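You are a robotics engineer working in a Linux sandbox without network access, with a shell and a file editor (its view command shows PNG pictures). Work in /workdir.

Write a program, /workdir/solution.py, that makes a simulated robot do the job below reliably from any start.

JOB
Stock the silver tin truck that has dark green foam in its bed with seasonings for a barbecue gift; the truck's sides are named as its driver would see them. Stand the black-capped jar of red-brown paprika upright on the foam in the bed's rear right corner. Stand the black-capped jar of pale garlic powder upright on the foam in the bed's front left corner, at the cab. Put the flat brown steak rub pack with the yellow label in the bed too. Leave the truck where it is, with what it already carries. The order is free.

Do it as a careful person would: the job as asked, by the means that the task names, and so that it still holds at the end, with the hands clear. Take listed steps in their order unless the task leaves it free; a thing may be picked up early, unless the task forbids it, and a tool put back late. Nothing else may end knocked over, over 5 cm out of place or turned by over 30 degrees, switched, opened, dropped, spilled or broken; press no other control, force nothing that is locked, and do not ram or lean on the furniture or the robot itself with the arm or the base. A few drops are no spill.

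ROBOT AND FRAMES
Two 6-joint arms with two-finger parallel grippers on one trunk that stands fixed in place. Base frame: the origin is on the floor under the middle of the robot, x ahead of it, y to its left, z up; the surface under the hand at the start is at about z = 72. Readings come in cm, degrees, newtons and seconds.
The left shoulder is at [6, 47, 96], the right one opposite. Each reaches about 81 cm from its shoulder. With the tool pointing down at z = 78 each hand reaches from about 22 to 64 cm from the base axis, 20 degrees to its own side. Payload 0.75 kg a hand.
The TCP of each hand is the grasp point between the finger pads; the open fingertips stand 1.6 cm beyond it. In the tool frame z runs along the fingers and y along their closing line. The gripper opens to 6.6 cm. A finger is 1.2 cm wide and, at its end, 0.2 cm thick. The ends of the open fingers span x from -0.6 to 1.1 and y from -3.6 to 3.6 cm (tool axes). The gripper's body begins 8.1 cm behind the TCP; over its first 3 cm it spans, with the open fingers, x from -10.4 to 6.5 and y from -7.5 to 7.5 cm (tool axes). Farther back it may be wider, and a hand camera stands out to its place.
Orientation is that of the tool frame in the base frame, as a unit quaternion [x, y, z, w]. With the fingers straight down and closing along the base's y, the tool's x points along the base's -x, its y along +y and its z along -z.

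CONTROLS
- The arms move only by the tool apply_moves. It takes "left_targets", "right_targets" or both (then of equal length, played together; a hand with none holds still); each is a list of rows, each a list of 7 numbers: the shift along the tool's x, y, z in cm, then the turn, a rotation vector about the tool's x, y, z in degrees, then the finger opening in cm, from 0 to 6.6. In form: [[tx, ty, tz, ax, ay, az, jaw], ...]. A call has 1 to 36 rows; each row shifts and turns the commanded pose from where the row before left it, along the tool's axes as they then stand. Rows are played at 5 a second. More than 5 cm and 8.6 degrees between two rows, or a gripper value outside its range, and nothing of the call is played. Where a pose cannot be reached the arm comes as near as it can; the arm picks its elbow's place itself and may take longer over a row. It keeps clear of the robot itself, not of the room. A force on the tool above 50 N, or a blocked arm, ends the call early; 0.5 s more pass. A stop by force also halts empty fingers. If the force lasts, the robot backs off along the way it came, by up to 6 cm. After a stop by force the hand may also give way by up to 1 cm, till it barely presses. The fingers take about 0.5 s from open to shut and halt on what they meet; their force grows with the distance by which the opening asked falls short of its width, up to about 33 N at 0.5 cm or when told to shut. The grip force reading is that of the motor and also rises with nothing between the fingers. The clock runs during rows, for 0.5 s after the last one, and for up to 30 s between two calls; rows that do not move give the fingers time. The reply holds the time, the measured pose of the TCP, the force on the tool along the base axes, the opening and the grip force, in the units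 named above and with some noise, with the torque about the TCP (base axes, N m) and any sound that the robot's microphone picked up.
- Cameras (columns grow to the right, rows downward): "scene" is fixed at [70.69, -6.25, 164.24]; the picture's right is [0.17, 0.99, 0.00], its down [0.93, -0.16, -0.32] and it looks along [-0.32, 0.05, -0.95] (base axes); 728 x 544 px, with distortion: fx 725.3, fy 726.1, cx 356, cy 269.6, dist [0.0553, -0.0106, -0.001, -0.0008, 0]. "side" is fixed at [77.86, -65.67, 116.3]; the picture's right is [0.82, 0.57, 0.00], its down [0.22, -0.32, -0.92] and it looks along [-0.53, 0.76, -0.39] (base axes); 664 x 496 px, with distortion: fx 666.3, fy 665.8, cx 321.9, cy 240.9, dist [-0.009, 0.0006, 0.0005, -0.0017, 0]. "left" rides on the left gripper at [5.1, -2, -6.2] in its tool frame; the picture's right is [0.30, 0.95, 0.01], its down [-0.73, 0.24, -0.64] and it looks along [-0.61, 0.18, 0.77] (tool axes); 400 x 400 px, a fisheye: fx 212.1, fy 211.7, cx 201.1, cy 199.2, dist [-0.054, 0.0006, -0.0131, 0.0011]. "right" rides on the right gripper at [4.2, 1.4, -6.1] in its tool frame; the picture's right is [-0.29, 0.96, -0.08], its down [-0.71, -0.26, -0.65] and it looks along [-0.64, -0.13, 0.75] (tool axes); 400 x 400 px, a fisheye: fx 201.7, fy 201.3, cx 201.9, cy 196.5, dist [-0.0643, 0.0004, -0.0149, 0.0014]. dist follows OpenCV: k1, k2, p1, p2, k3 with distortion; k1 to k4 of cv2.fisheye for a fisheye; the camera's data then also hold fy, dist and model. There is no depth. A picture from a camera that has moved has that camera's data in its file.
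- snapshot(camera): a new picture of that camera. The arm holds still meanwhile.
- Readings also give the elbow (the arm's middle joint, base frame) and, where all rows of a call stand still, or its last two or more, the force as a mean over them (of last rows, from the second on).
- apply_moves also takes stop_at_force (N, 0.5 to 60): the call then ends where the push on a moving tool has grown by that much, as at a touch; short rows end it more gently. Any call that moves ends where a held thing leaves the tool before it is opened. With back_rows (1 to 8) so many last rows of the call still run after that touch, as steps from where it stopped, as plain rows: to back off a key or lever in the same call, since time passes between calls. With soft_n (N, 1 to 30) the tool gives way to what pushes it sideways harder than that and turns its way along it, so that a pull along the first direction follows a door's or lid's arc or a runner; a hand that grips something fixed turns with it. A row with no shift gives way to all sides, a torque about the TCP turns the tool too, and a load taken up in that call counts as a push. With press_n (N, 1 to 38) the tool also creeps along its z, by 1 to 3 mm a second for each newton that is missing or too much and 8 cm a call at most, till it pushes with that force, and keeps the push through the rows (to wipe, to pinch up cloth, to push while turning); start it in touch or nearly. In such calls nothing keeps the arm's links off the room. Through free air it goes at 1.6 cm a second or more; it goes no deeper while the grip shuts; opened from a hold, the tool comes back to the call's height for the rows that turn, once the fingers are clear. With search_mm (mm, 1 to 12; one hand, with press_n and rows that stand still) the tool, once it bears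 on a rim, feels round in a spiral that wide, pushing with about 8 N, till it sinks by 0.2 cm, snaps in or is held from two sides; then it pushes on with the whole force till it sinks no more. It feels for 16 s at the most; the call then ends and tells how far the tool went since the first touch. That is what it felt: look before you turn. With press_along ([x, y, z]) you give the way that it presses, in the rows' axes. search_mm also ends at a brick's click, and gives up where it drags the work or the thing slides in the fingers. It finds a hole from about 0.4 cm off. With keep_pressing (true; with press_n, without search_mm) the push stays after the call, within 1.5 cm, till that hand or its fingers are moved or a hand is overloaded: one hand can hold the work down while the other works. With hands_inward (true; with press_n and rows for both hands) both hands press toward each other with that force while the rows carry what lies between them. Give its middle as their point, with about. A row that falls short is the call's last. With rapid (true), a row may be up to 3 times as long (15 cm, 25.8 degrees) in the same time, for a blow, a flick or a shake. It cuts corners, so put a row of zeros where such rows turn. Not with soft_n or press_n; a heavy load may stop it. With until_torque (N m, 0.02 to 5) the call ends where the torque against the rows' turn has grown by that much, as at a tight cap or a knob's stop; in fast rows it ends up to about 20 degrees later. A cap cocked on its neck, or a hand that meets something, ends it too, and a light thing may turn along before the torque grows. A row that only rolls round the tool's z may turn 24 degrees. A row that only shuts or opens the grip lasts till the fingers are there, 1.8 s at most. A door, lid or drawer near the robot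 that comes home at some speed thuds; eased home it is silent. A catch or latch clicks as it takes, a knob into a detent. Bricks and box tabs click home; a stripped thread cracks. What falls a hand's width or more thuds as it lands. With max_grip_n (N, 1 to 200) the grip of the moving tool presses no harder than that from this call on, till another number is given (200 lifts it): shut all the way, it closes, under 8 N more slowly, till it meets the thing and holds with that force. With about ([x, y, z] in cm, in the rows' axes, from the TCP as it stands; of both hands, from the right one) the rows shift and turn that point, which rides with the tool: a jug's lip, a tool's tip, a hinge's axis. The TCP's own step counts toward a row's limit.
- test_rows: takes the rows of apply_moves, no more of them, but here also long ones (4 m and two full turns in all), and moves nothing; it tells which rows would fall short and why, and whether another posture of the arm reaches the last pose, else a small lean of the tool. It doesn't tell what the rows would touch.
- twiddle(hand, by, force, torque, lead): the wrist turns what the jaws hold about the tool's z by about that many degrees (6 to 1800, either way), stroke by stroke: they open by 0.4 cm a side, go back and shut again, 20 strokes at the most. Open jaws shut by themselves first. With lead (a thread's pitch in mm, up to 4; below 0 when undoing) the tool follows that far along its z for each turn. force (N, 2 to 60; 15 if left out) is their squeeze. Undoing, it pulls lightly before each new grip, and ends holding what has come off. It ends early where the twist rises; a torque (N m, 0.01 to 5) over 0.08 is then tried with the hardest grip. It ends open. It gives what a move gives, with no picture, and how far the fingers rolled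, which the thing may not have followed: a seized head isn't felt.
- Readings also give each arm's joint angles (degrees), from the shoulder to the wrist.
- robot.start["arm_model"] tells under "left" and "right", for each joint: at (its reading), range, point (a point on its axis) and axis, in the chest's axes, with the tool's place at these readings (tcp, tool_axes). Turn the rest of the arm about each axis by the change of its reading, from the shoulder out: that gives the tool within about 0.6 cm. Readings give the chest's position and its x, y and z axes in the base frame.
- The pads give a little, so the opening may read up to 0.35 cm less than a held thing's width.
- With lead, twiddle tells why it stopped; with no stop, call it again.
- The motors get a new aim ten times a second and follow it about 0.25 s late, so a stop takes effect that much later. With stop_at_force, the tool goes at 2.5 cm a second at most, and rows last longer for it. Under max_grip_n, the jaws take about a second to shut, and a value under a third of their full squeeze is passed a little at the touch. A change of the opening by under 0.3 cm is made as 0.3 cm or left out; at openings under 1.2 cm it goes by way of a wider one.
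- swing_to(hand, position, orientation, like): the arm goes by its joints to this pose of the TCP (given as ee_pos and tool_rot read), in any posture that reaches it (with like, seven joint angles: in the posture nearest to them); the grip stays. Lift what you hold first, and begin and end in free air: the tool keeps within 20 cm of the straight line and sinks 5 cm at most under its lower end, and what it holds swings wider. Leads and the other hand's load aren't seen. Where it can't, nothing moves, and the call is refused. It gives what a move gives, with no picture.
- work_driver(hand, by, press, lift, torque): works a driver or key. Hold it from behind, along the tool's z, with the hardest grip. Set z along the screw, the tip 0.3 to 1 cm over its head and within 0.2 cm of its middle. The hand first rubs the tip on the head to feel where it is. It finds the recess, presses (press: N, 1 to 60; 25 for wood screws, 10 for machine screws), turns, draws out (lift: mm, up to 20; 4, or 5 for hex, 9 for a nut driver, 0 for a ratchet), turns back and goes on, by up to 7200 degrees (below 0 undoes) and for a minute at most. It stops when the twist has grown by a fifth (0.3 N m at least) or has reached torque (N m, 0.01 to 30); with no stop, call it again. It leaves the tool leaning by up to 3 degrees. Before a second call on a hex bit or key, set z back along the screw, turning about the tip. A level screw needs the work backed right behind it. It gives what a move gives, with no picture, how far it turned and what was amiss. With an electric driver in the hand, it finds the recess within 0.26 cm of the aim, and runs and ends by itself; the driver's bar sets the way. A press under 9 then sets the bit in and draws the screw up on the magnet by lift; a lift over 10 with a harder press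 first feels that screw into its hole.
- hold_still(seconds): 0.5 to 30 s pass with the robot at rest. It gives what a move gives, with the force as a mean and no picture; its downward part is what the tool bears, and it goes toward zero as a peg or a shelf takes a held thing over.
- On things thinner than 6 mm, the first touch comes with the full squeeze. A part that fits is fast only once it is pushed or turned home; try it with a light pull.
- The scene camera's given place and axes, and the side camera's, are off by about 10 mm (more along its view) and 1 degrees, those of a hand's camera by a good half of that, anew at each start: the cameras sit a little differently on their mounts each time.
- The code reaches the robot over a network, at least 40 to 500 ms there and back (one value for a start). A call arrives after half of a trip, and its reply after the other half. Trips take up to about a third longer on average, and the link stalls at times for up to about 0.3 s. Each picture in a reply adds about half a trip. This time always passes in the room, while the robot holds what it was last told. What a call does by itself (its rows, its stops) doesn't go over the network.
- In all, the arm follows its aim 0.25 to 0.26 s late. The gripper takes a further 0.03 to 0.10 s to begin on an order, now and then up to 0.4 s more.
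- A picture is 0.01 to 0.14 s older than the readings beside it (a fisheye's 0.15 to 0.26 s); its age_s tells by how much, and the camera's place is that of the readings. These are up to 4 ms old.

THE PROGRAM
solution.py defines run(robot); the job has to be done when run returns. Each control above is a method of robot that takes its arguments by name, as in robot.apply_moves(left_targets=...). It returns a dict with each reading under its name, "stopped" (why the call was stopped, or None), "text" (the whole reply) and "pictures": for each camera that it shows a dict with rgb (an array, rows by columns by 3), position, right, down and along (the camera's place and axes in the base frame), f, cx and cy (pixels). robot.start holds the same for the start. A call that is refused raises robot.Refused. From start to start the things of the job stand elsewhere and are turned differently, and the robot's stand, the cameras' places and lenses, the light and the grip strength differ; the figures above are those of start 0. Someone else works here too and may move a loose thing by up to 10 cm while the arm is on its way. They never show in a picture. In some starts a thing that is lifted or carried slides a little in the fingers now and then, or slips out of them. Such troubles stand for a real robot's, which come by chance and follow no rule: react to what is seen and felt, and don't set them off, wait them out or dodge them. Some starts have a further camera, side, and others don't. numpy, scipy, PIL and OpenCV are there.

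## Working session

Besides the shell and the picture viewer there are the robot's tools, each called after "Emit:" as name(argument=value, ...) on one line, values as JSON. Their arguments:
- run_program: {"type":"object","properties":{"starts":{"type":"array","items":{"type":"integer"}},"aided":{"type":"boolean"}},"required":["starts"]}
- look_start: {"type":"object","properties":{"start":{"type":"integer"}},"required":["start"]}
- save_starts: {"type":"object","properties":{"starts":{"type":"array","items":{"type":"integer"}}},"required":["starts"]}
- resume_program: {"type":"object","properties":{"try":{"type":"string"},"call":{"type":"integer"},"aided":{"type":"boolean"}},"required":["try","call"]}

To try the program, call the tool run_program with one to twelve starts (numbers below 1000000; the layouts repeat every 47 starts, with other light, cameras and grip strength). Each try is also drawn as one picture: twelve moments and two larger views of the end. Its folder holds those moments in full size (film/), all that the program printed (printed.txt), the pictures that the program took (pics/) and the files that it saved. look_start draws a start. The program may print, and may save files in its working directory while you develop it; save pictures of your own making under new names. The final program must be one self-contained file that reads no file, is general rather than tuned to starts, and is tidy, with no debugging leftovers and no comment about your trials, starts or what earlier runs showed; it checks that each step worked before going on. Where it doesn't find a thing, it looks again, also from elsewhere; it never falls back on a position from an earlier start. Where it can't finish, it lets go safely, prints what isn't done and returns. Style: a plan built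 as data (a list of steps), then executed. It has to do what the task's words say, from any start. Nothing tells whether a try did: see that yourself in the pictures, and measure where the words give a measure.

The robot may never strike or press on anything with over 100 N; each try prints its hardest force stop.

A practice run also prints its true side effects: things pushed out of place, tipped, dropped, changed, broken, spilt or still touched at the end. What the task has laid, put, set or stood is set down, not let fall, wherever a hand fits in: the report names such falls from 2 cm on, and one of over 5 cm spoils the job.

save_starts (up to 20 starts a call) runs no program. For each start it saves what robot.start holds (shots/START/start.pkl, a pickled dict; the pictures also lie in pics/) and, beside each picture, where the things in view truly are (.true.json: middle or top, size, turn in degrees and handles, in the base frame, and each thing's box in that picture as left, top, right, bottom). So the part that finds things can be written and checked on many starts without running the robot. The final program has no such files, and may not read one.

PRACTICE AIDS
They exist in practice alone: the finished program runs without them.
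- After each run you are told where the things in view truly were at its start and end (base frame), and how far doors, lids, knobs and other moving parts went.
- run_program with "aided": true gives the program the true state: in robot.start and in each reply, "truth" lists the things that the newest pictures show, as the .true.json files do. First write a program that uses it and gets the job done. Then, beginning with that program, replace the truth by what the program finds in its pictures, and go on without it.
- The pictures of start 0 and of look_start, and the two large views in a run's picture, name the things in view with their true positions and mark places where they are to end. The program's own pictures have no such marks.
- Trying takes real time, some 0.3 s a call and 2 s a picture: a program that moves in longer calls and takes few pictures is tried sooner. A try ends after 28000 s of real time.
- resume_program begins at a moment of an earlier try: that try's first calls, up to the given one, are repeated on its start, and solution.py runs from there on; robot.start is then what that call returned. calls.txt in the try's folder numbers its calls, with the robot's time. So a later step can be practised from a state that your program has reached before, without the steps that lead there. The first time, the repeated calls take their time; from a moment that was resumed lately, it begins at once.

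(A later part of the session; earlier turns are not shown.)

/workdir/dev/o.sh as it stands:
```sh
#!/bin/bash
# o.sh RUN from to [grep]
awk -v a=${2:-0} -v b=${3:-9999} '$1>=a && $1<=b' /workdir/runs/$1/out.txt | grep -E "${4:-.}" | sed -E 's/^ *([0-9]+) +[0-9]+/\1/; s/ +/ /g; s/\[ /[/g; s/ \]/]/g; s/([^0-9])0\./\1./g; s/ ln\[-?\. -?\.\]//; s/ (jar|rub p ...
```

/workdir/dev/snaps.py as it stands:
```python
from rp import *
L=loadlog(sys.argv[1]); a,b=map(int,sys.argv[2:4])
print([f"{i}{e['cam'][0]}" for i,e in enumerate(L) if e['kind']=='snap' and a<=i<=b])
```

```bash
cd /workdir && cat src/e_finder.py src/f_rig.py src/g_planner.py
```

```text
# ---------------------------------------------------------------- finding things

def in_bed(world, points):
    if "truck" not in world.things:
        return np.zeros(np.shape(points)[:-1], bool)
    local = apply(np.linalg.inv(world.placement("truck")), points)
    return np.all(np.abs(local[..., :2]) < Truck.bed, axis=-1)


def resemblance(world, view, shape, placements):
    """How well the colours in the view agree with the shape in each of these placements."""
    eyes = (np.linalg.inv(placements) @ world.camera(view)[:, 3])[:, :3]
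    scores = 1.0
    for colour, points in shape.patches(eyes):
        placed = points @ placements[:, :3, :3].transpose(0, 2, 1) + placements[:, None, :3, 3]
        scores = scores * sample(view.colour(colour), world.pixels(view, placed)).mean(1)
    return np.sqrt(scores)


def likely_poses(world, views, shape, posture, refuted):
    """A few poses, on the table or on the foam, at which the views show the shape's colours."""
    xs, ys = np.arange(15, 74, 0.5), np.arange(-60, 60, 0.5)
    floor = lattice(xs, ys, [world.table_height()])
    floor[:, 2] += Truck.foot * in_bed(world, floor)
    footing = shift(z=shape.foot)
    key = apply(posture @ footing, shape.key_point)
    evidence = 0
    for view in views:
        seen = sample(view.colour(shape.key_colour), world.pixels(view, floor + key * Z)).reshape(len(xs), -1)
        evidence += cv2.morphologyEx(cv2.GaussianBlur(seen, (0, 0), 1.5), cv2.MORPH_TOPHAT, np.ones((25, 25)))
    spots = floor[np.argsort(-evidence.ravel())[:1500]]
    yaws = [0] if shape.is_round and lean(posture) < 1 else range(0, 360, 15)
    poses = np.tile([turn(yaw * Z) @ shift(*-key[:2]) @ posture for yaw in yaws], (len(spots), 1, 1))
    spots = np.repeat(spots, len(yaws), axis=0)
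    poses[:, :3, 3] += spots
    scores = sum(resemblance(world, view, shape, poses @ footing) ** 2 for view in views)
    for pose in refuted:
        scores[np.linalg.norm((poses - pose) @ [*shape.key_point, 1], axis=1) < 2.5] = 0
    for _ in range(4):
        best = np.argmax(scores)
        if scores[best] > 0.05:
            yield poses[best]
        scores[np.linalg.norm(spots - spots[best], axis=1) < 3] = 0


def shows_other_spice(world, views, name):
    """Whether the strip under a jar's cap is plainly red for garlic, or plainly pale for paprika."""
    jar, rednesses, sharpness = world.things[name].shape, [], []
    for view in views:
        placement = world.placement(name, view)
        eyes = relative(placement, world.camera(view))[None, :3, 3]
        label, strip = (world.pixels(view, apply(placement, jar.front(eyes, np.linspace(*span, 6)))).reshape(6, -1, 2)
                        for span in ((1.2, 3.6), (6.0, 7.0)))
        tints = sample(view.tints, strip).mean(1) - np.clip(sample(view.tints, label).mean((0, 1)), -0.05, 0.05)
        rednesses.append(np.max(tints @ (0, 1, -0.5)))
        sharpness.append(np.linalg.norm(strip[0, 2] - strip[-1, 2]))
    return max(sharpness) > 3.5 and (np.average(rednesses, weights=np.power(sharpness, 3)) > 0.07) != jar.red


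def outline_support(world, views, name):
    """Match a thing in the views by its edges alone."""
    return sum(world.match(view, name, 0.08) for view in views)


def confirm(world, views, name):
    """Match a thing in the views. Gives how strongly their edges and colours bear it out."""
    shape = world.things[name].shape

    def testimony(view):
        quality = world.match(view, name)
        likeness = resemblance(world, view, shape, world.placement(name, view)[None])[0]
        return quality * likeness * (likeness > 0.2)

    supports = []
    for view in views:
        world.attend(view)
        supports.append(world.best_of(testimony, [view]))
    witnesses = list(itertools.compress(views, supports))
    return 0.0 if witnesses and isinstance(shape, Jar) and shows_other_spice(world, witnesses, name) else sum(supports)


def suppose(world, name, shape, pose, slide):
    """Enter a thing that rests at about this pose."""
    on_foam = float(name != "truck" and in_bed(world, apply(pose, 4 * Z)))
    world.put(name, shape, "table", relative(world.pose("table"), pose))
    world.doubt(name, slide, 8, 0.03 + 0.1 * (lean(pose) > 45) + 0.4 * on_foam, 6 * on_foam)


def find(world, views, name, shape, refuted=()):
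    """Search the views for a thing and enter the best guess in the world. Gives its support, or 0."""
    def support(pose):
        suppose(world, name, shape, pose, 0.7)
        likeness = [resemblance(world, view, shape, world.placement(name)[None])[0] for view in views]
        return confirm(world, [views[i] for i in np.argsort(likeness)[::-1][:5] if likeness[i] > 0.15], name)

    world.things.pop(name, None)
    guesses = [pose for posture in shape.postures for pose in likely_poses(world, views, shape, posture, refuted)]
    return world.best_of(support, guesses, 0.15)


def find_truck(world, view):
    """Search a view for the truck, in workplaces of all the sizes that are still possible."""
    def support(step):
        world.belief.mean[world.belief.slots["workplace"]] += 0.033 * step
        return find(world, [view], "truck", Truck()) * 0.97 ** abs(step)

    reach = round(1.6 * world.belief.spread("workplace")[0] / 0.033)
    return world.best_of(support, range(-reach, reach + 1))


# ---------------------------------------------------------------- the robot

class Setback(Exception):
    """Something has not worked."""


def rows_between(a, b, jaw):
    """Rows for apply_moves from one pose to another, none of them too long."""
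    count = int(max(distance(a, b) / 4.8, np.linalg.norm(turn_of(relative(a, b))) / 8.3)) + 1
    poses = [blend(a, b, part) for part in np.linspace(0, 1, count + 1)]
    steps = [relative(before, after) for before, after in zip(poses, poses[1:])]
    return [[*step[:3, 3].tolist(), *turn_of(step).tolist(), jaw] for step in steps]


class Rig:
    """Moves the hands to true poses, allowing for the friction in the joints, and takes pictures."""
    DROOP = np.array([0, 1.0, 0.3, 0, 0, 0])    # how far each joint hangs below its command
    WEIGHTS = np.array([1, 1, 0.45])            # a miss in height matters less than one to the side

    def __init__(self, robot):
        self.robot, start = robot, robot.start
        chest = pose_of(start["chest position"], np.transpose(start["chest axes"]))
        self.chains = {hand: Chain(start["arm_model"][hand], chest) for hand in HANDS}
        self.jaws = dict.fromkeys(HANDS, OPEN)
        self.ways = {hand: np.zeros(6) for hand in HANDS}     # in which each joint has turned last
        self.read(start)
        self.mounts = {hand: relative(chain.forward(self.joints[hand]), camera_pose(start["pictures"][hand]))
                       for hand, chain in self.chains.items()}
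        self.world = World(self.chains, self.mounts)

    def read(self, reply):
        self.joints, self.openings = {}, {}
        for hand, chain in self.chains.items():
            tool = pose_of(reply[f"{hand}_ee_pos"], Rotation.from_quat(reply[f"{hand}_tool_rot"]).as_matrix())
            self.joints[hand] = chain.inverse(tool, np.array(reply[f"{hand}_joint angles"])[chain.used])
            self.openings[hand] = reply[f"{hand}_opening"]

    def tool(self, hand):
        return self.world.pose(hand, self)

    def holds(self, hand):
        return self.jaws[hand] == 0 and self.openings[hand] > 0.15

    def snapshot(self, camera):
        time.sleep(0.7)     # a picture is older than its readings, so the arm has to be at rest
        picture = self.robot.snapshot(camera=camera)["pictures"][camera]
        if camera in HANDS:
            tool = camera_pose(picture) @ np.linalg.inv(self.mounts[camera])
            self.joints[camera] = self.chains[camera].inverse(tool, self.joints[camera])
        view = View(camera, picture, dict(self.joints), dict(self.openings))
        self.world.attend(view)
        return view

    def play(self, hand, rows, **options):
        self.world.forget_play()
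        for first in range(0, len(rows), 36):
            try:
                reply = self.robot.apply_moves(**{f"{hand}_targets": rows[first:first + 36]}, **options)
            except self.robot.Refused as refusal:
                raise Setback(f"a move was refused ({refusal})") from None
            self.read(reply)
            if reply["stopped"]:
                self.ways[hand] = np.sign(self.DROOP)
                raise Setback(f"the {hand} arm was stopped ({reply['stopped']})")

    def command(self, hand, joints, ways):
        """The pose to ask for, so that joints which turn in these ways come to rest at these readings."""
        points = self.chains[hand].links(joints)[1]
        stretch = np.linalg.norm((points[4] - points[1])[:2])
        friction = (0.13, 0.27 + 0.019 * stretch, 0.45, 0.1, 0.16, 0.14)
        return self.chains[hand].forward(joints + ways * friction - self.DROOP)

    def follow(self, hand, path):
        """Lead the joints along a path of readings."""
        reached, ways = self.joints[hand], self.ways[hand]
        poses = [self.command(hand, reached, ways)]
        for joints in [*path, path[-1]]:
            moves = np.abs(joints - reached) > 0.03
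            ways = np.where(moves, np.sign(joints - reached), ways)
            if len(poses) == 1:
                poses.append(self.command(hand, reached, ways))
            reached = np.where(moves, joints, reached)
            poses.append(self.command(hand, reached, ways))
        self.ways[hand] = ways
        self.play(hand, [row for a, b in zip(poses, poses[1:]) for row in rows_between(a, b, self.jaws[hand])])

    def move(self, hand, target, step=2.5):
        """Take the hand along a straight line, by about this much in each row."""
        chain, error = self.chains[hand], self.world.joint_error(hand)
        joints = chain.posture(target)
        if joints is None:
            raise Setback(f"a pose is out of the {hand} arm's reach")
        self.follow(hand, chain.glide(self.joints[hand] + error, joints, step) - error)

    def nudge(self, hand, point, offset):
        """Shift a point of the tool a little; shoulder and elbow, which stick most, turn back only if need be."""
        joints, ways = self.joints[hand], self.ways[hand]
        tool, points, axes = self.chains[hand].links(joints)
        rates = np.radians(np.cross(axes, apply(tool, point) - points)) * self.WEIGHTS
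        system = np.vstack([rates.T, 0.1 * np.eye(6)]), np.r_[offset * self.WEIGHTS, np.zeros(6)]
        for one_way in ((0, 1, 1, 0, 0, 0), (0, 1, 0, 0, 0, 0), 0):
            bounds = np.where(ways * one_way > 0, 0, -np.inf), np.where(ways * one_way < 0, 0, np.inf)
            change = lsq_linear(*system, bounds).x
            if np.linalg.norm(system[0] @ change - system[1]) < 0.13:
                break
        self.follow(hand, [joints + change])

    def settle(self, hand, target, point=np.zeros(3), tolerance=0.2, step=0.8):
        """Move, then nudge until this point of the tool is where the target puts it."""
        self.move(hand, target, step)
        for _ in range(8):
            miss = apply(target, point) - apply(self.tool(hand), point)
            if np.linalg.norm(miss[:2]) < tolerance and abs(miss[2]) < max(tolerance, 0.3):
                break
            self.nudge(hand, point, miss)

    def set_jaws(self, hand, opening, rows=3, **options):
        self.jaws[hand] = float(opening)
        self.play(hand, [[0.0] * 6 + [self.jaws[hand]]] * rows, **options)


# ---------------------------------------------------------------- planning

HAND_BALLS = np.array([(0, -5, -11, 3), (0, 0, -11, 3), (0, 5, -11, 3), (-7.5, 0, -11, 3),
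                       (4, 0, -9.5, 2.5), (0, 0, -16, 4), (0, 0, -21, 4.5)])    # centres and radii


def gaps(world, points, ignore=None):
    """The distance of each point from the table, the robot's base plate and the things that stand about."""
    gap = points[..., 2] - world.table_height()
    obstacles = [(world.placement(name), thing.shape.solids) for name, thing in world.things.items()
                 if name != ignore and thing.carrier not in HANDS]
    for placement, boxes in obstacles + [(np.eye(4), BASE_PLATE)]:
        local = apply(np.linalg.inv(placement), points)[..., None, :]
        outside = np.maximum(boxes[:, 0] - local, local - boxes[:, 1])
        signed = np.linalg.norm(np.maximum(outside, 0), axis=-1) + np.minimum(outside.max(-1), 0)
        gap = np.minimum(gap, signed.min(-1))
    return gap


def clearances(world, hand, tools, opening, ignore=None):
    """For each pose, the least gap round the hand and its load, and their least height over the table."""
    corners = [Fingers(opening).corners]
    if (load := world.load(hand)) not in (None, ignore):
        low, high = world.things[load].shape.solids[0]
        corners.append(apply(world.hold(load), lattice(*np.linspace(low, high, 3).T)))
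    balls = np.vstack([np.pad(np.vstack(corners), [(0, 0), (0, 1)]), HAND_BALLS, [*world.mounts[hand][:3, 3], 2]])
    centres = np.array([apply(tool, balls[:, :3]) for tool in tools])
    heights = centres[..., 2] - world.table_height()
    return (gaps(world, centres, ignore) - balls[:, 3]).min(1), (heights - balls[:, 3]).min(1)


def awkwardness(chain, tool):
    """A cost for the posture that reaches a pose; infinite if there is no sound one."""
    joints = chain.posture(tool)
    if joints is None:
        return np.inf
    _, shoulder, elbow, roll, bend, spin = joints
    room = np.array([shoulder / 10, (elbow - 35) / 22, (125 - abs(roll)) / 70,
                     (bend - 14) / 16, (120 - bend) / 25, (168 - abs(spin)) / 70])
    sound = np.all(room > (0, -0.5, 0, 0, 0, 0))
    return 3 * np.sum(np.maximum(1 - room, 0) ** 2) + abs(roll) / 300 if sound else np.inf


def cheapest(world, hand, tools, opening, ignore=None, extra=0.0, least_gap=0.15):
    """The cost and the index of the best of these poses."""
    gap = clearances(world, hand, tools, opening, ignore)[0] - least_gap
    costs = np.where(gap > 0, extra + 3 * np.maximum(1 - gap / 0.9, 0) ** 2, np.inf)
    best = np.inf, 0
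    for index in np.argsort(costs):
        if costs[index] < best[0]:
            best = min(best, (costs[index] + awkwardness(world.chains[hand], tools[index]), index))
    return best


def obscurity(world, name, poses, cameras):
    """A cost for each camera pose, by how much of the thing at the matching pose is hidden from it."""
    axis = [np.reshape(poses, (-1, 4, 4))[:, :3] @ (0, 0, height, 1) for height in (0.6, 2.5, 4.5, 7)]
    return sum(~world.unscreened(cameras[:, :3, 3], points, [name]) for points in axis)


def vantage(world, hand, point, swing, tilt, reach, name=None):
    """A pose whose camera shows the point, or the thing there, above the fingers, as near as may be to these wishes."""
    outward = bearing(point - world.chains[hand].shoulder)
    changes = lattice(range(-60, 61, 20), range(-20, 31, 10), (0, 3, 7, 12, 20, 30))
    tools = []
    for heading, tipped, away in changes + (outward + swing, tilt, reach):
        eye = point - away * tool_pose(point, heading, tipped + 16)[:3, 2]
        tools.append(tool_pose(eye, heading, tipped) @ shift(*-world.mounts[hand][:3, 3]))
    too_low = clearances(world, hand, tools, OPEN)[1] < 13
    extra = np.where(too_low, np.inf, np.abs(changes) @ (0.03, 0.05, 0.1))
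    if name:
        pose, cameras = world.pose(name), np.array(tools) @ world.mounts[hand]
        edge_on = np.maximum(0.45 - np.abs(unit(cameras[:, :3, 3] - point) @ pose[:3, 1]), 0)
        extra += 1.5 * obscurity(world, name, pose, cameras) + 8 * edge_on * (not world.things[name].shape.is_round)
    cost, index = cheapest(world, hand, tools, OPEN, extra=extra, least_gap=3.5)
    if cost == np.inf:
        raise Setback(f"the {hand} hand has no place to look from")
    return tools[index]


def raised(chain, tool, rise):
    """The pose so much higher, drawn towards the shoulder as far as the reach requires."""
    inward = -level(bearing(apply(tool, -20 * Z) - chain.shoulder))
    for pull in np.arange(0, 20, 0.25):
        if chain.posture(pose := shift(*pull * inward + rise * Z) @ tool) is not None:
            return pose
    raise Setback("the hand cannot be raised there")


def overpass(world, hand, start, target, opening):
    """The ends of the lowest level path between two poses that passes well over everything."""
    chain = world.chains[hand]
    for height in max(start[2, 3], target[2, 3]) + np.arange(0, 30, 1.5):
        ends = [raised(chain, tool, height - tool[2, 3]) for tool in (start, target)]
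        path = chain.glide(*map(chain.posture, ends), step=2)
        gap, headroom = clearances(world, hand, ends + [chain.forward(joints) for joints in path], opening)
        if gap.min() > 1.8 and headroom.min() > 11:
            return ends
    raise Setback(f"the {hand} hand has no clear path")


def cheapest_hold(world, hand, name, poses, grips, opening, least_gap=0.15):
    """The cost and the index of the best pair of a pose of the thing and a pose of the hand in the thing's frame."""
    tools = np.array(poses) @ np.array(grips)
    slant = np.degrees(np.arccos(np.clip(-tools[:, 2, 2], -1, 1)))
    extra = ((slant - 25) / 31) ** 2 + 20 * np.abs(tools[:, 2, 1])
    extra += obscurity(world, name, poses, tools @ world.mounts[hand])
    return cheapest(world, hand, tools, opening, name, extra, least_gap)


@dataclass
class Grip:
    """A hand, its pose in the frame of the thing, and its opening on the thing and before that."""
    cost: float = np.inf
    hand: str = None
    pose: np.ndarray = None
    width: float = 0.0
    opening: float = OPEN


def best_grip(world, name, goals, reach_thing=True):
    """The best grip for taking the thing from where it is to one of these poses."""
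    shape, scale, pose = world.things[name].shape, world.scale(name), world.pose(name)
    if lean(pose) < 45:
        tilts, slack = (25, 32, 18, 39, 10, 46, 55), 2.6
    else:
        tilts, slack = (-55, -65, -75, -90, 55, 65, 75, 90), 1.6
    best = Grip()
    for hand, hold, tilt in itertools.product(HANDS, shape.holds, tilts):
        if hold.cost > best.cost:
            continue
        held = tool_pose((shape.height * scale[2] - hold.depth) * Z, 0, tilt) @ shift(-Fingers.middle, 0, -hold.retreat)
        poses = [turn(spin * Z) @ held for spin in hold.spins]
        width = hold.width * scale[0]
        grip = Grip(hold.cost, hand, poses[0], width, min(OPEN, width + slack))
        if reach_thing:
            cost, index = cheapest_hold(world, hand, name, pose, poses, grip.opening)
            grip.cost, grip.pose = grip.cost + cost, poses[index]
        if grip.cost < best.cost:
            grip.cost += cheapest_hold(world, hand, name, goals, grip.pose, grip.width + 0.3, 0.05)[0]
        best = min(best, grip, key=lambda candidate: candidate.cost)
    return best


def bare_spot(world, views, ignore):
    """A spot on the table, in easy reach of both hands, that the views show to be empty."""
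    spots = lattice(range(28, 50), range(-24, 25), [world.table_height()])
    disc = np.vstack([radius * level(np.arange(0, 360, 30)) for radius in (1.2, 2.8, 4.4)])
    points = (spots[:, None] + disc).reshape(-1, 3)
    bare = np.max([sample(view.colour("bare"), world.pixels(view, points)) * world.in_sight(view, points)
                   for view in views], axis=0).reshape(len(spots), -1).mean(1)
    crowding = np.maximum(8 - gaps(world, spots + 8 * Z, ignore), 0)
    return spots[np.argmin(100 * (1 - bare) + crowding ** 2 + np.linalg.norm(spots[:, :2] - (31, 0), axis=1))]
```

```bash
cd /workdir && cat src/h_job.py
```

```text
# ---------------------------------------------------------------- the job

def turned(postures, yaws):
    """These postures, either way round, in each of these directions."""
    return [turn(yaw * Z) @ posture @ turn(flip * Z) for yaw in yaws for posture in postures for flip in (0, 180)]


@dataclass
class Site:
    """A place on the truck or the table, in its frame."""
    carrier: str
    place: tuple
    stances: list                       # the poses that a thing may have there
    precision: float
    approach: tuple = ((0, 0, 3.5),)    # where the thing passes on its way, relative to the place


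@dataclass
class Step:
    """Stand a thing on a site."""
    name: str
    shape: Shape
    site: Site
    grip_force: float
    leeway: float       # how far from the place it may end
    most_lean: float


# The jars go into the hollows in the foam. The garlic jar comes in low and from the side,
# so that it eases the paper shreds next to its hollow aside instead of landing on them.
PLAN = [
    Step("garlic jar", Jar(red=False),
         Site("truck", (5.8, 2.65, -0.47), turned([UPRIGHT], range(0, 180, 6)), precision=0.11,
              approach=((-2.2, -4, 3.5), (-1.8, -4, 1.3), (-0.2, -2.6, 1.05), (-0.1, -1.2, 1), (0, 0.1, 1))),
         grip_force=25, leeway=1.5, most_lean=4),
    Step("paprika jar", Jar(red=True),
         Site("truck", (-5.25, -2.42, -0.3), turned([UPRIGHT], range(0, 180, 6)), precision=0.2),
         grip_force=25, leeway=1.5, most_lean=6),
    Step("steak rub pack", Pack(),
         Site("truck", (2.4, -2.3, 0), turned([UPRIGHT], range(60, 121, 10))
              + turned(Pack.postures[1:], (82, 90, 98, 262, 270, 278)), precision=0.3),
         grip_force=12, leeway=12, most_lean=180),
]
ATTEMPTS = 10
TRUCK_VIEWS = [(0, 20, 30), (-35, 30, 23), (0, 38, 23), (40, 30, 22), (10, 10, 23)]    # swing, tilt, reach
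LOOKOUTS = [(38, 28), (38, -22), (33, 2), (30, -12), (50, -35), (50, 35), (28, -38), (28, 38), (55, 5), (55, -12)]


class Job:
    def __init__(self, robot):
        self.rig = Rig(robot)
        self.world = self.rig.world
        self.views = []         # pictures that show things where they now are
        self.sure = set()       # things whose place is known
        self.approved = set()   # things seen in their places since anything was last moved
        self.pattern = None     # of the thing that was picked last
        self.attempts = collections.Counter()

    # Moving and looking

    def travel(self, hand, target):
        """Up, across and down."""
        rig = self.rig
        for pose in overpass(self.world, hand, rig.tool(hand), target, rig.openings[hand]) + [target]:
            if not np.allclose(relative(pose, rig.tool(hand)), np.eye(4), atol=[0.05, 0.05, 0.05, 1]):
                rig.move(hand, pose, 1.6 if self.world.load(hand) else 2.5)

    def lift(self, hand, rise):
        self.rig.move(hand, raised(self.rig.chains[hand], self.rig.tool(hand), rise), 0.6)

    def park(self, *hands):
        for hand in hands:
            side = 1 if hand == "left" else -1
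            target = tool_pose((40, 46 * side, 102), -50 * side, 12)
            if distance(self.rig.tool(hand), target) > 7:
                self.travel(hand, target)

    def go(self, hand, target):
        self.park(*(other for other in HANDS if other != hand))
        self.travel(hand, target)

    def look_at(self, point, swing, tilt, reach, hand=None, name=None):
        hand = hand or HANDS[int(point[1] < 0)]
        self.go(hand, vantage(self.world, hand, np.array(point), swing, tilt, reach, name))
        self.views.append(self.rig.snapshot(hand))
        return self.views[-1]

    def look_afresh(self):
        self.park(*HANDS)
        self.views = [self.rig.snapshot(camera) for camera in ("scene", *HANDS)]

    def look_further(self, count):
        x, y = LOOKOUTS[count % len(LOOKOUTS)]
        self.look_at((x, y, self.world.table_height() + 4), -30 * np.sign(y), 20, 30)

    # Finding things

    def survey(self):
        """Find the truck, and calibrate both arms and all cameras on it."""
        def agreement(view):
            return find_truck(self.world, view) and all(self.calibrate(hand) for hand in HANDS)

        self.look_afresh()
        for count in range(len(LOOKOUTS)):
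            if self.world.best_of(agreement, [self.views[-1 if count else 0]]):
                self.sure.add("truck")
                for other in range(3):
                    self.look_further(other)
                return
            self.look_further(-1 - count)
        raise Setback("the truck was not found")

    def calibrate(self, hand):
        middle = apply(self.world.pose("truck"), (2, 0, 1))
        return self.world.calibrate([self.look_at(middle, *wishes, hand) for wishes in TRUCK_VIEWS])

    def follow_truck(self, view):
        """Check, in this view or else by the other cameras, where the truck is: it rolls at the lightest touch."""
        self.world.belief.loosen(("truck", "pose"), [0.2, 0, 0, 0, 0, 0])
        others = (self.rig.snapshot(camera) for camera in ("scene", *HANDS) if camera != view.camera)
        if not any(self.track([shot], "truck", [(0.03, 0.1), (0.5, 2), (2, 6)], outline_support, 0.55)
                   for shot in itertools.chain([view], others)):
            self.sure.discard("truck")
            raise Setback("the truck is no longer where it was")

    def track(self, views, name, doubts, judge, least=0.0):
        """Confirm a thing, allowing for more and more of a shift and a turn. Tells whether it is there."""
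        def support(option):
            (rank, doubt), order = option
            self.world.doubt(name, *doubt)
            return judge(self.world, order, name) * 0.88 ** rank

        self.world.attend(views[-1])
        return self.world.best_of(support, itertools.product(enumerate(doubts), itertools.permutations(views)), least)

    def inspect(self, name, swing=0):
        """Look closely from two sides at where a thing should be. Tells whether it is there."""
        middle = apply(self.world.pose(name), 4.5 * Z)
        views = [self.look_at(middle, swing + side, 30, 19, name=name) for side in (35, -35)]
        if not in_bed(self.world, middle):
            return self.track(views, name, [(0, 0), (1, 20)], confirm, self.world.things[name].shape.least_support)
        self.follow_truck(views[-1])
        return self.track(views, name, [(0.1, 2, 0.1, 1), (1, 20, 0.3, 6)], confirm, 0.25)

    def locate(self, step):
        """Find a thing in the pictures at hand, or else in more and more new ones."""
        world, name = self.world, step.name
        refuted = [world.pose(other) for other in self.sure - {"truck"}]
        if name in world.things:
            last_seen = world.pose(name, self.rig)[:2, 3]
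            self.look_afresh()
            for swing in (30, -30):
                self.look_at((*last_seen, world.table_height() + 4), swing, 20, 30)
        for count in range(len(LOOKOUTS)):
            before = world.belief
            if find(world, self.views, name, step.shape, refuted):
                guess, world.belief = world.pose(name), before    # only the close views are fit to measure it
                suppose(world, name, step.shape, guess, 0.4)
                if self.inspect(name, (0, 30, -30)[count % 3]):
                    self.sure.add(name)
                    return
                refuted += [guess] * (count % 2)
                del world.things[name]
            self.look_further(count + 3)
        raise Setback(f"the {name} was not found")

    # Handling things

    def pick(self, step, grip):
        world, rig, name, hand = self.world, self.rig, step.name, grip.hand
        self.go(hand, raised(rig.chains[hand], world.pose(name) @ grip.pose, 7))
        rig.set_jaws(hand, grip.opening)
        self.sure.discard(name)
        for rise in (4.5, 0, 0):
            view = rig.snapshot(hand)
            if not self.track([view], name, [(0.1, 1), (0.8, 10)], outline_support):
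                raise Setback(f"the {name} is no longer where it was")
            self.pattern = Pattern(world, view, name)
            rig.settle(hand, raised(rig.chains[hand], world.pose(name) @ grip.pose, rise))
        world.hand_over(name, hand, rig)
        rig.set_jaws(hand, 0, rows=6, max_grip_n=step.grip_force)
        if abs(rig.openings[hand] - grip.width) > 0.7:
            self.let_go(hand)
            raise Setback(f"the fingers missed the {name}")
        self.lift(hand, 2)
        self.pattern = Pattern(world, self.watch(hand), name)

    def watch(self, hand, carrier="table"):
        """Check that the hand still holds its load, and see how, and where the truck is if it goes there."""
        name, view = self.world.load(hand), self.rig.snapshot(hand)
        if not self.rig.holds(hand):
            raise Setback(f"the {name} has slipped out of the fingers")
        if not self.pattern.follow(view):
            self.track([view], name, [(0.03, 0.3), (0.8, 8, 0.03, 1), (0.8, 30, 0.03, 1)], confirm, 0.3)
        if carrier == "truck":
            self.follow_truck(view)
        return view

    def put_down(self, hand, sites):
        """Put the load on the first of these sites that the grip allows."""
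        world, rig, name = self.world, self.rig, self.world.load(hand)
        for site in sites:
            cost, index = cheapest_hold(world, hand, name, self.poses_on(site), np.linalg.inv(world.hold(name)),
                                        rig.openings[hand] + 0.3, -0.15)
            if cost < np.inf:
                break
        else:
            raise Setback(f"the {name} cannot be put there with this grip")
        sole, depth = np.linalg.inv(site.stances[index])[:3, 3], -site.place[2]

        def tool_for(offset):
            offset = world.pose(site.carrier)[:3, :3] @ offset
            return shift(*offset) @ self.poses_on(site)[index] @ np.linalg.inv(world.hold(name))

        def bring_to(offset, tolerance):
            self.watch(hand, site.carrier)
            rig.settle(hand, tool_for(offset), apply(world.hold(name), sole), tolerance, 0.5)

        self.go(hand, raised(rig.chains[hand], tool_for(site.approach[0]), 4.5))
        for offset in site.approach:
            bring_to(offset, 0.25)
        for _ in range(5):
            bring_to((depth + 1.4) * Z, 0.4)
            bring_to((depth + 0.5) * Z, site.precision)
            rig.move(hand, tool_for(-0.5 * Z), 0.25)
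            self.watch(hand, site.carrier)
            shortfall = apply(world.pose(name, rig), sole)[2] - apply(self.poses_on(site)[index], sole)[2]
            if shortfall < site.precision + 0.2:
                break
        if shortfall > 0.9 and site.carrier == "truck":
            raise Setback(f"something keeps the {name} off the foam")
        self.let_go(hand, site.carrier)
        view = rig.snapshot(hand)
        if site.carrier == "truck":
            self.follow_truck(view)
        if not self.pattern.follow(view) and not self.inspect(name):
            raise Setback(f"the {name} did not stay where it was put")
        if site.carrier == "table":
            drift = (apply(world.pose(name), sole) - site.place)[:2]
            suppose(world, name, world.things[name].shape, shift(*drift) @ self.poses_on(site)[index], 0.2)
        self.sure.add(name)

    def let_go(self, hand, carrier="table"):
        """Open the fingers as far as there is room, and draw them back."""
        world, rig, name = self.world, self.rig, self.world.load(hand)
        if name:
            world.hand_over(name, carrier, rig)
        openings = np.minimum(OPEN, rig.openings[hand] + np.array([2.4, 1.7, 1.1]))
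        roomy = [opening for opening in openings if clearances(world, hand, [rig.tool(hand)], opening, name)[0] > 0]
        rig.set_jaws(hand, max(roomy, default=openings[-1]))
        self.lift(hand, 4.5)
        rig.set_jaws(hand, OPEN, rows=1)

    def poses_on(self, site):
        foot = self.world.pose(site.carrier) @ shift(*site.place * self.world.scale(site.carrier))
        return foot @ np.array(site.stances)

    def bare_sites(self, name):
        """Sites on the table: for standing a thing up, and for laying a fallen one so that it can be stood up."""
        world, pose = self.world, self.world.pose(name, self.rig)
        spot = bare_spot(world, self.views, name) * (1, 1, 0)
        yield Site("table", spot, turned([UPRIGHT], range(0, 180, 15)), precision=0.5)
        if lean(pose) > 45:
            posture = world.things[name].shape.fallen(bearing(pose[2, 1::-1]))
            yield Site("table", spot, turned([posture], (70, 90, 110)), precision=0.5)

    def stock(self, step):
        """Take a thing to its site, or else put it where it can be taken better."""
        world, name = self.world, step.name
        most_cost = best_grip(world, name, self.poses_on(step.site), reach_thing=False).cost + 3.5
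        for site in [step.site, *self.bare_sites(name)]:
            grip = best_grip(world, name, self.poses_on(site))
            if grip.cost < (most_cost if site is step.site else np.inf):
                self.pick(step, grip)
                return self.put_down(grip.hand, [site])
        self.sure.discard(name)
        raise Setback(f"no hand can take the {name}")

    def free_hands(self):
        """After a setback: stand aside what a hand still holds, and open an empty one."""
        for hand in HANDS:
            if self.rig.jaws[hand] < OPEN:
                self.rig.set_jaws(hand, self.rig.jaws[hand])
                if self.world.load(hand) and self.rig.holds(hand):
                    self.put_down(hand, self.bare_sites(self.world.load(hand)))
                else:
                    self.let_go(hand)

    def withdraw(self, hand):
        """Lower what the hand may still hold onto whatever is below, let go, and move out of the way."""
        if self.rig.holds(hand):
            tools = [shift(z=-drop) @ self.rig.tool(hand) for drop in np.arange(0, 50, 0.3)]
            touches = clearances(self.world, hand, tools, self.rig.openings[hand])[0] < 0
            self.rig.move(hand, tools[np.argmax(touches)], 0.5)
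        if self.rig.jaws[hand] < OPEN:
            self.let_go(hand)
        self.park(hand)

    # The plan

    def is_done(self, step):
        """Whether a thing is known to be in its place. A slight lean matters less the more often it was mended."""
        if not self.sure >= {step.name, "truck"}:
            return False
        pose = self.world.pose(step.name)
        miss = relative(self.world.placement("truck"), pose)[:3, 3] - step.site.place
        return (in_bed(self.world, apply(pose, 4 * Z)) and np.linalg.norm(miss) < step.leeway
                and lean(pose) < step.most_lean + 0.6 * self.attempts[step.name])

    def review(self, step):
        if not self.inspect(step.name):
            self.sure.discard(step.name)
            raise Setback(f"the {step.name} is no longer where it was put")
        if self.is_done(step):
            self.approved.add(step.name)

    def advance(self, step):
        """Do the next thing that this step needs."""
        self.free_hands()
        if "truck" not in self.sure:
            self.survey()
        elif step.name not in self.sure:
            self.locate(step)
        elif not self.is_done(step):
            self.attempts[step.name] += 1
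            self.approved.clear()
            self.stock(step)
        else:
            self.review(step)

    def execute(self, plan):
        """First find all things, then take them to their places, then review them."""
        while steps := [s for s in plan if s.name not in self.approved and self.attempts[s.name] < ATTEMPTS]:
            unsure = [step for step in steps if step.name not in self.sure]
            step = unsure[-1] if unsure else min(steps, key=self.is_done)
            try:
                self.advance(step)
            except Setback as setback:
                self.attempts[step.name] += 1
                print(f"Setback: {setback}.")
        for hand in HANDS:
            try:
                self.withdraw(hand)
            except Setback as setback:
                print(f"Not done: the {hand} hand is not clear, as {setback}.")
        for step in plan:
            if not self.is_done(step):
                print(f"Not done: the {step.name} is not in its place.")


def run(robot):
    Job(robot).execute(PLAN)
```

```bash
cd /workdir && cat /sys/fs/cgroup/memory.max /sys/fs/cgroup/memory.peak /sys/fs/cgroup/memory.events 2>&1; free -m; dmesg 2>/dev/null | tail -5; for r in runs/015*; do echo $r $(stat -c '%w' $r/solution.py | cut -c12-19) $(stat -c '%y' $r/out.txt | cut -c12-19) $(stat -c '%y' $r/film.png | cut -c12-19) $(du -sm $r | cut -f1); done; df -h /workdir | tail -1
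```

```text
cat: /sys/fs/cgroup/memory.max: No such file or directory
cat: /sys/fs/cgroup/memory.peak: No such file or directory
cat: /sys/fs/cgroup/memory.events: No such file or directory
               total        used        free      shared  buff/cache   available
Mem:            3983         346        3668          13         185        3637
Swap:              0           0           0
runs/015_start100 14:27:19 14:32:15 00:00:00 12
runs/015_start104 14:26:44 14:38:25 00:00:00 56
runs/015_start109 14:26:58 14:31:08 00:00:00 11
runs/015_start114 14:26:58 14:44:54 00:00:00 72
runs/015_start116 14:27:43 14:40:37 00:00:00 57
runs/015_start119 14:28:31 14:40:41 00:00:00 58
runs/015_start120 14:27:44 14:39:54 00:00:00 56
runs/015_start122 14:26:58 14:55:13 00:00:00 113
runs/015_start123 14:28:02 14:41:31 00:00:00 62
runs/015_start125 14:27:44 15:15:08 00:00:00 133
/dev/vda        252G  4.2G   77G   6% /
```

```bash
cd /workdir && cat dev/r1.py; cat dev/rp.py; cat dev/lk.py; cat dev/ed.py
```

```text
"""replay survey+locate on logged views with the current code"""
from off import *
import sol
def replay(run):
    L=pickle.load(open(f'/workdir/runs/{run}/log.pkl','rb')); w=setup(L[0]['r']); T={}
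    for e in L:
        for t in e['r'].get('truth',[]): T.setdefault(t['name'],t)
    V=[mkview(w,e['cam'],e['r']['pictures'][e['cam']],e['last']) for e in L if e['kind']=='snap'][:22]
    t=time.time(); w.attend(V[0]); r=find_truck(w,V[0]); o=f"{run} true{100*(T['gift truck bed']['size'][0]/15.65-1):.1f} find {r:.2f} {100*w.belief['workplace']} {time.time()-t:.0f}s"
    o+=f" cal {w.calibrate(V[3:8]):.2f} {w.calibrate(V[8:13]):.2f} {100*w.belief['workplace']} tab{w.table_height()-T['garlic jar']['foot_top_z'][0]:.2f}"; print(o)
    J=Job.__new__(Job); J.world=w; J.rig=None
    for k,st in enumerate(PLAN[::-1] if run<'012' else PLAN):
        n=st.name; b=w.belief; t=time.time(); r=find(w,V[:16+2*k],n,st.shape); g=w.pose(n); w.belief=b; suppose(w,n,st.shape,g,.4)
        r2=J.track(V[16+2*k:18+2*k],n,[(0,0),(1,20)],confirm,.3); B=T['gift truck bed']; t_=T[n]
        c=apply(np.linalg.inv(shift(*B['top'])@turn(B['yaw']*Z)),t_['centre']); P=relative(w.pose('truck'),w.pose(n))
        nom=np.array([3.7,8.81] if k==0 else [4.05,8.97])
        print('  ',n[:3],f'{r:.2f} {r2:.2f}',apply(P,t_['size'][2]/2*Z)-c,(100*(w.scale(n)-1))[[0,2]].round(),(100*(np.array(t_['size'])[[0,2]]/nom-1)).round(),f'{time.time()-t:.0f}s')
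for run in sys.argv[1:]: replay(run)
"""show snapshots with overlay: rp.py RUN call call ...  (p-prefixed call: prior)"""
from off import *
import sol
def loadlog(run): return pickle.load(open(f'/workdir/runs/{run}/log.pkl','rb'))
def restore(w,d):
    b,T=copy.deepcopy(d); w.belief.__dict__=b; w.things={}
    for n,(c,a,car,p) in T.items():
        s=getattr(sol,c).__new__(getattr(sol,c)); s.__dict__=a; w.things[n]=Thing(s,car,p)
def at(L,i,prior=False):
    w=setup(L[0]['r']); e=L[i]; v=mkview(w,e['cam'],e['r']['pictures'][e['cam']],e['last'])
    restore(w,e['prior'] if prior or 'world' not in e else e['world'])
    w.current=v; return w,v
if __name__=='__main__':
    ims=[];lab=[]
    for a in sys.argv[1:]:
        if '_' in a: L=loadlog(a); r=a; continue
        w,v=at(L,int(a.lstrip('pn')),a[0]=='p')
        if a[0]=='n': w.things={}
        o=draw(w,v,k=2); ims.append(o[:520,40:760] if v.fisheye else cv2.resize(o,(696,520),interpolation=cv2.INTER_AREA)); lab.append(r+' '+a)
    cv2.imwrite('/workdir/view/a.png',montage(ims,min(3,len(ims)),.7 if len(ims)>2 else 1,lab))
from rp import *
import glob
for run in [r.split('/')[-1] for p in sys.argv[1:] for r in sorted(glob.glob(f'/workdir/runs/{p}*'))]:
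    L=loadlog(run); sn=[i for i,e in enumerate(L) if e['kind']=='snap']
    for l in open(f'/workdir/runs/{run}/out.txt'):
        p=l.split()
        if len(p)>3 and p[2]=='insp':
            i=max(j for j in sn if j<=int(p[0])); n=[s.name for s in PLAN if s.name.startswith(p[3])][0]
            for j in (sn[sn.index(i)-1],i):
                w,_=at(L,i); _,v=at(L,j); w.attend(v); f=Fit(w,v,n); w.belief.mean=f.mean; P=w.placement(n)[None]; eyes=(np.linalg.inv(P)@w.camera(v)[:,3])[:,:3]
                sc=[sample(v.colour(c),w.pixels(v,pts@P[:,:3,:3].transpose(0,2,1)+P[:,None,:3,3])).mean() for c,pts in w.things[n].shape.patches(eyes)]
                if f.quality*np.sqrt(np.prod(sc))<.36: print(run[4:],j,p[3],'bed' if in_bed(w,P[0,:3,3]) else '',round(f.quality,2),len(f.points),np.array(sc))
def sub(f,a,b,n=1):
    f='/workdir/'+f; s=open(f).read(); assert s.count(a)>=1,(f,a); open(f,'w').write(s.replace(a,b) if n==0 else s.replace(a,b,n))
def between(f,a,b,new):
    """replace from the start of a up to (not including) b; b None = to the end"""
    f='/workdir/'+f; s=open(f).read(); i=s.index(a); j=len(s) if b is None else s.index(b,i+len(a)); open(f,'w').write(s[:i]+new+s[j:])
def add(f,new): open('/workdir/'+f,'a').write(new)
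A,B,C,D,E_,F,G,H=[f'src/{n}.py' for n in 'a_geometry b_shapes c_view d_world e_finder f_rig g_planner h_job'.split()]
```

```bash
cd /workdir/dev && W=130 ./o.sh 015_start125 0 79; python3 snaps.py 015_start125 130 220; OMP_NUM_THREADS=1 python3 rp.py 015_start125 p137 p190 p192 p214 p216 p101
```

```text
0 > survey
5 find truck [.65 .63 .67 .67 .68] [-1.32]
17 cal left .84 [-1.54]
31 cal right .78 [-1.66]
46 > locate steak
46 find ste [2.54 . .82 . 1.01 1.19 1.1 .88 .22 .14 .65 1.09] est[2.39 -11.79 -4.44] ln0
51 insp ste l 1.33 [1.32 1.33 1.33 1.34] est[2.62 -11.82 -4.42] ln0 [-7. -2.]
51 > locate paprika
51 find pap [. . 1.31 . .18 . .12 .] est[24.37 1.2 -4.41] ln0
58 insp pap r 1.25 [1.25 1.22 1.25 1.22] est[24.44 1.53 -4.13] ln0 [-11. -10.]
58 > locate garlic
58 find gar [3.47 . . . .45 .13 . .14] est[-15.45 -6.65 -4.44] ln0
65 insp gar l 1.00 [1. .97 1.01 .97] est[-15.46 -6.92 -4.45] ln0 [-2. -2.]
65 grip gar ideal 1.75 left 46 8.70 4.11
65 grip gar 2.68 left 39 8.66 4.11
65 > pick garlic
69 trk gar l .74 [.74 .74] est[-15.51 -6.97 -4.45] ln0
70 settle [-. .5 .2]
71 trk gar l .76 [.76 .78] est[-15.5 -6.98 -4.45] ln0
72 settle [-1. -.3 .]
73 trk gar l .76 [.76 .75] est[-15.44 -7.02 -4.44] ln0
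74 settle [-.1 1.5 -1.]
77 pat gar .90 [. -.1 .2 -.3 .7 1.2] est[-15.58 -7.03 -2.63] ln1
77 > put_down left
['131r', '137l', '144s', '145l', '146r', '149l', '151l', '154l', '158l', '162l', '164l', '166l', '170l', '174l', '176l', '178l', '181l', '185l', '190r', '192r', '198l', '201l', '204s', '205l', '206r', '209r', '211r', '214r', '216r', '219r']
```

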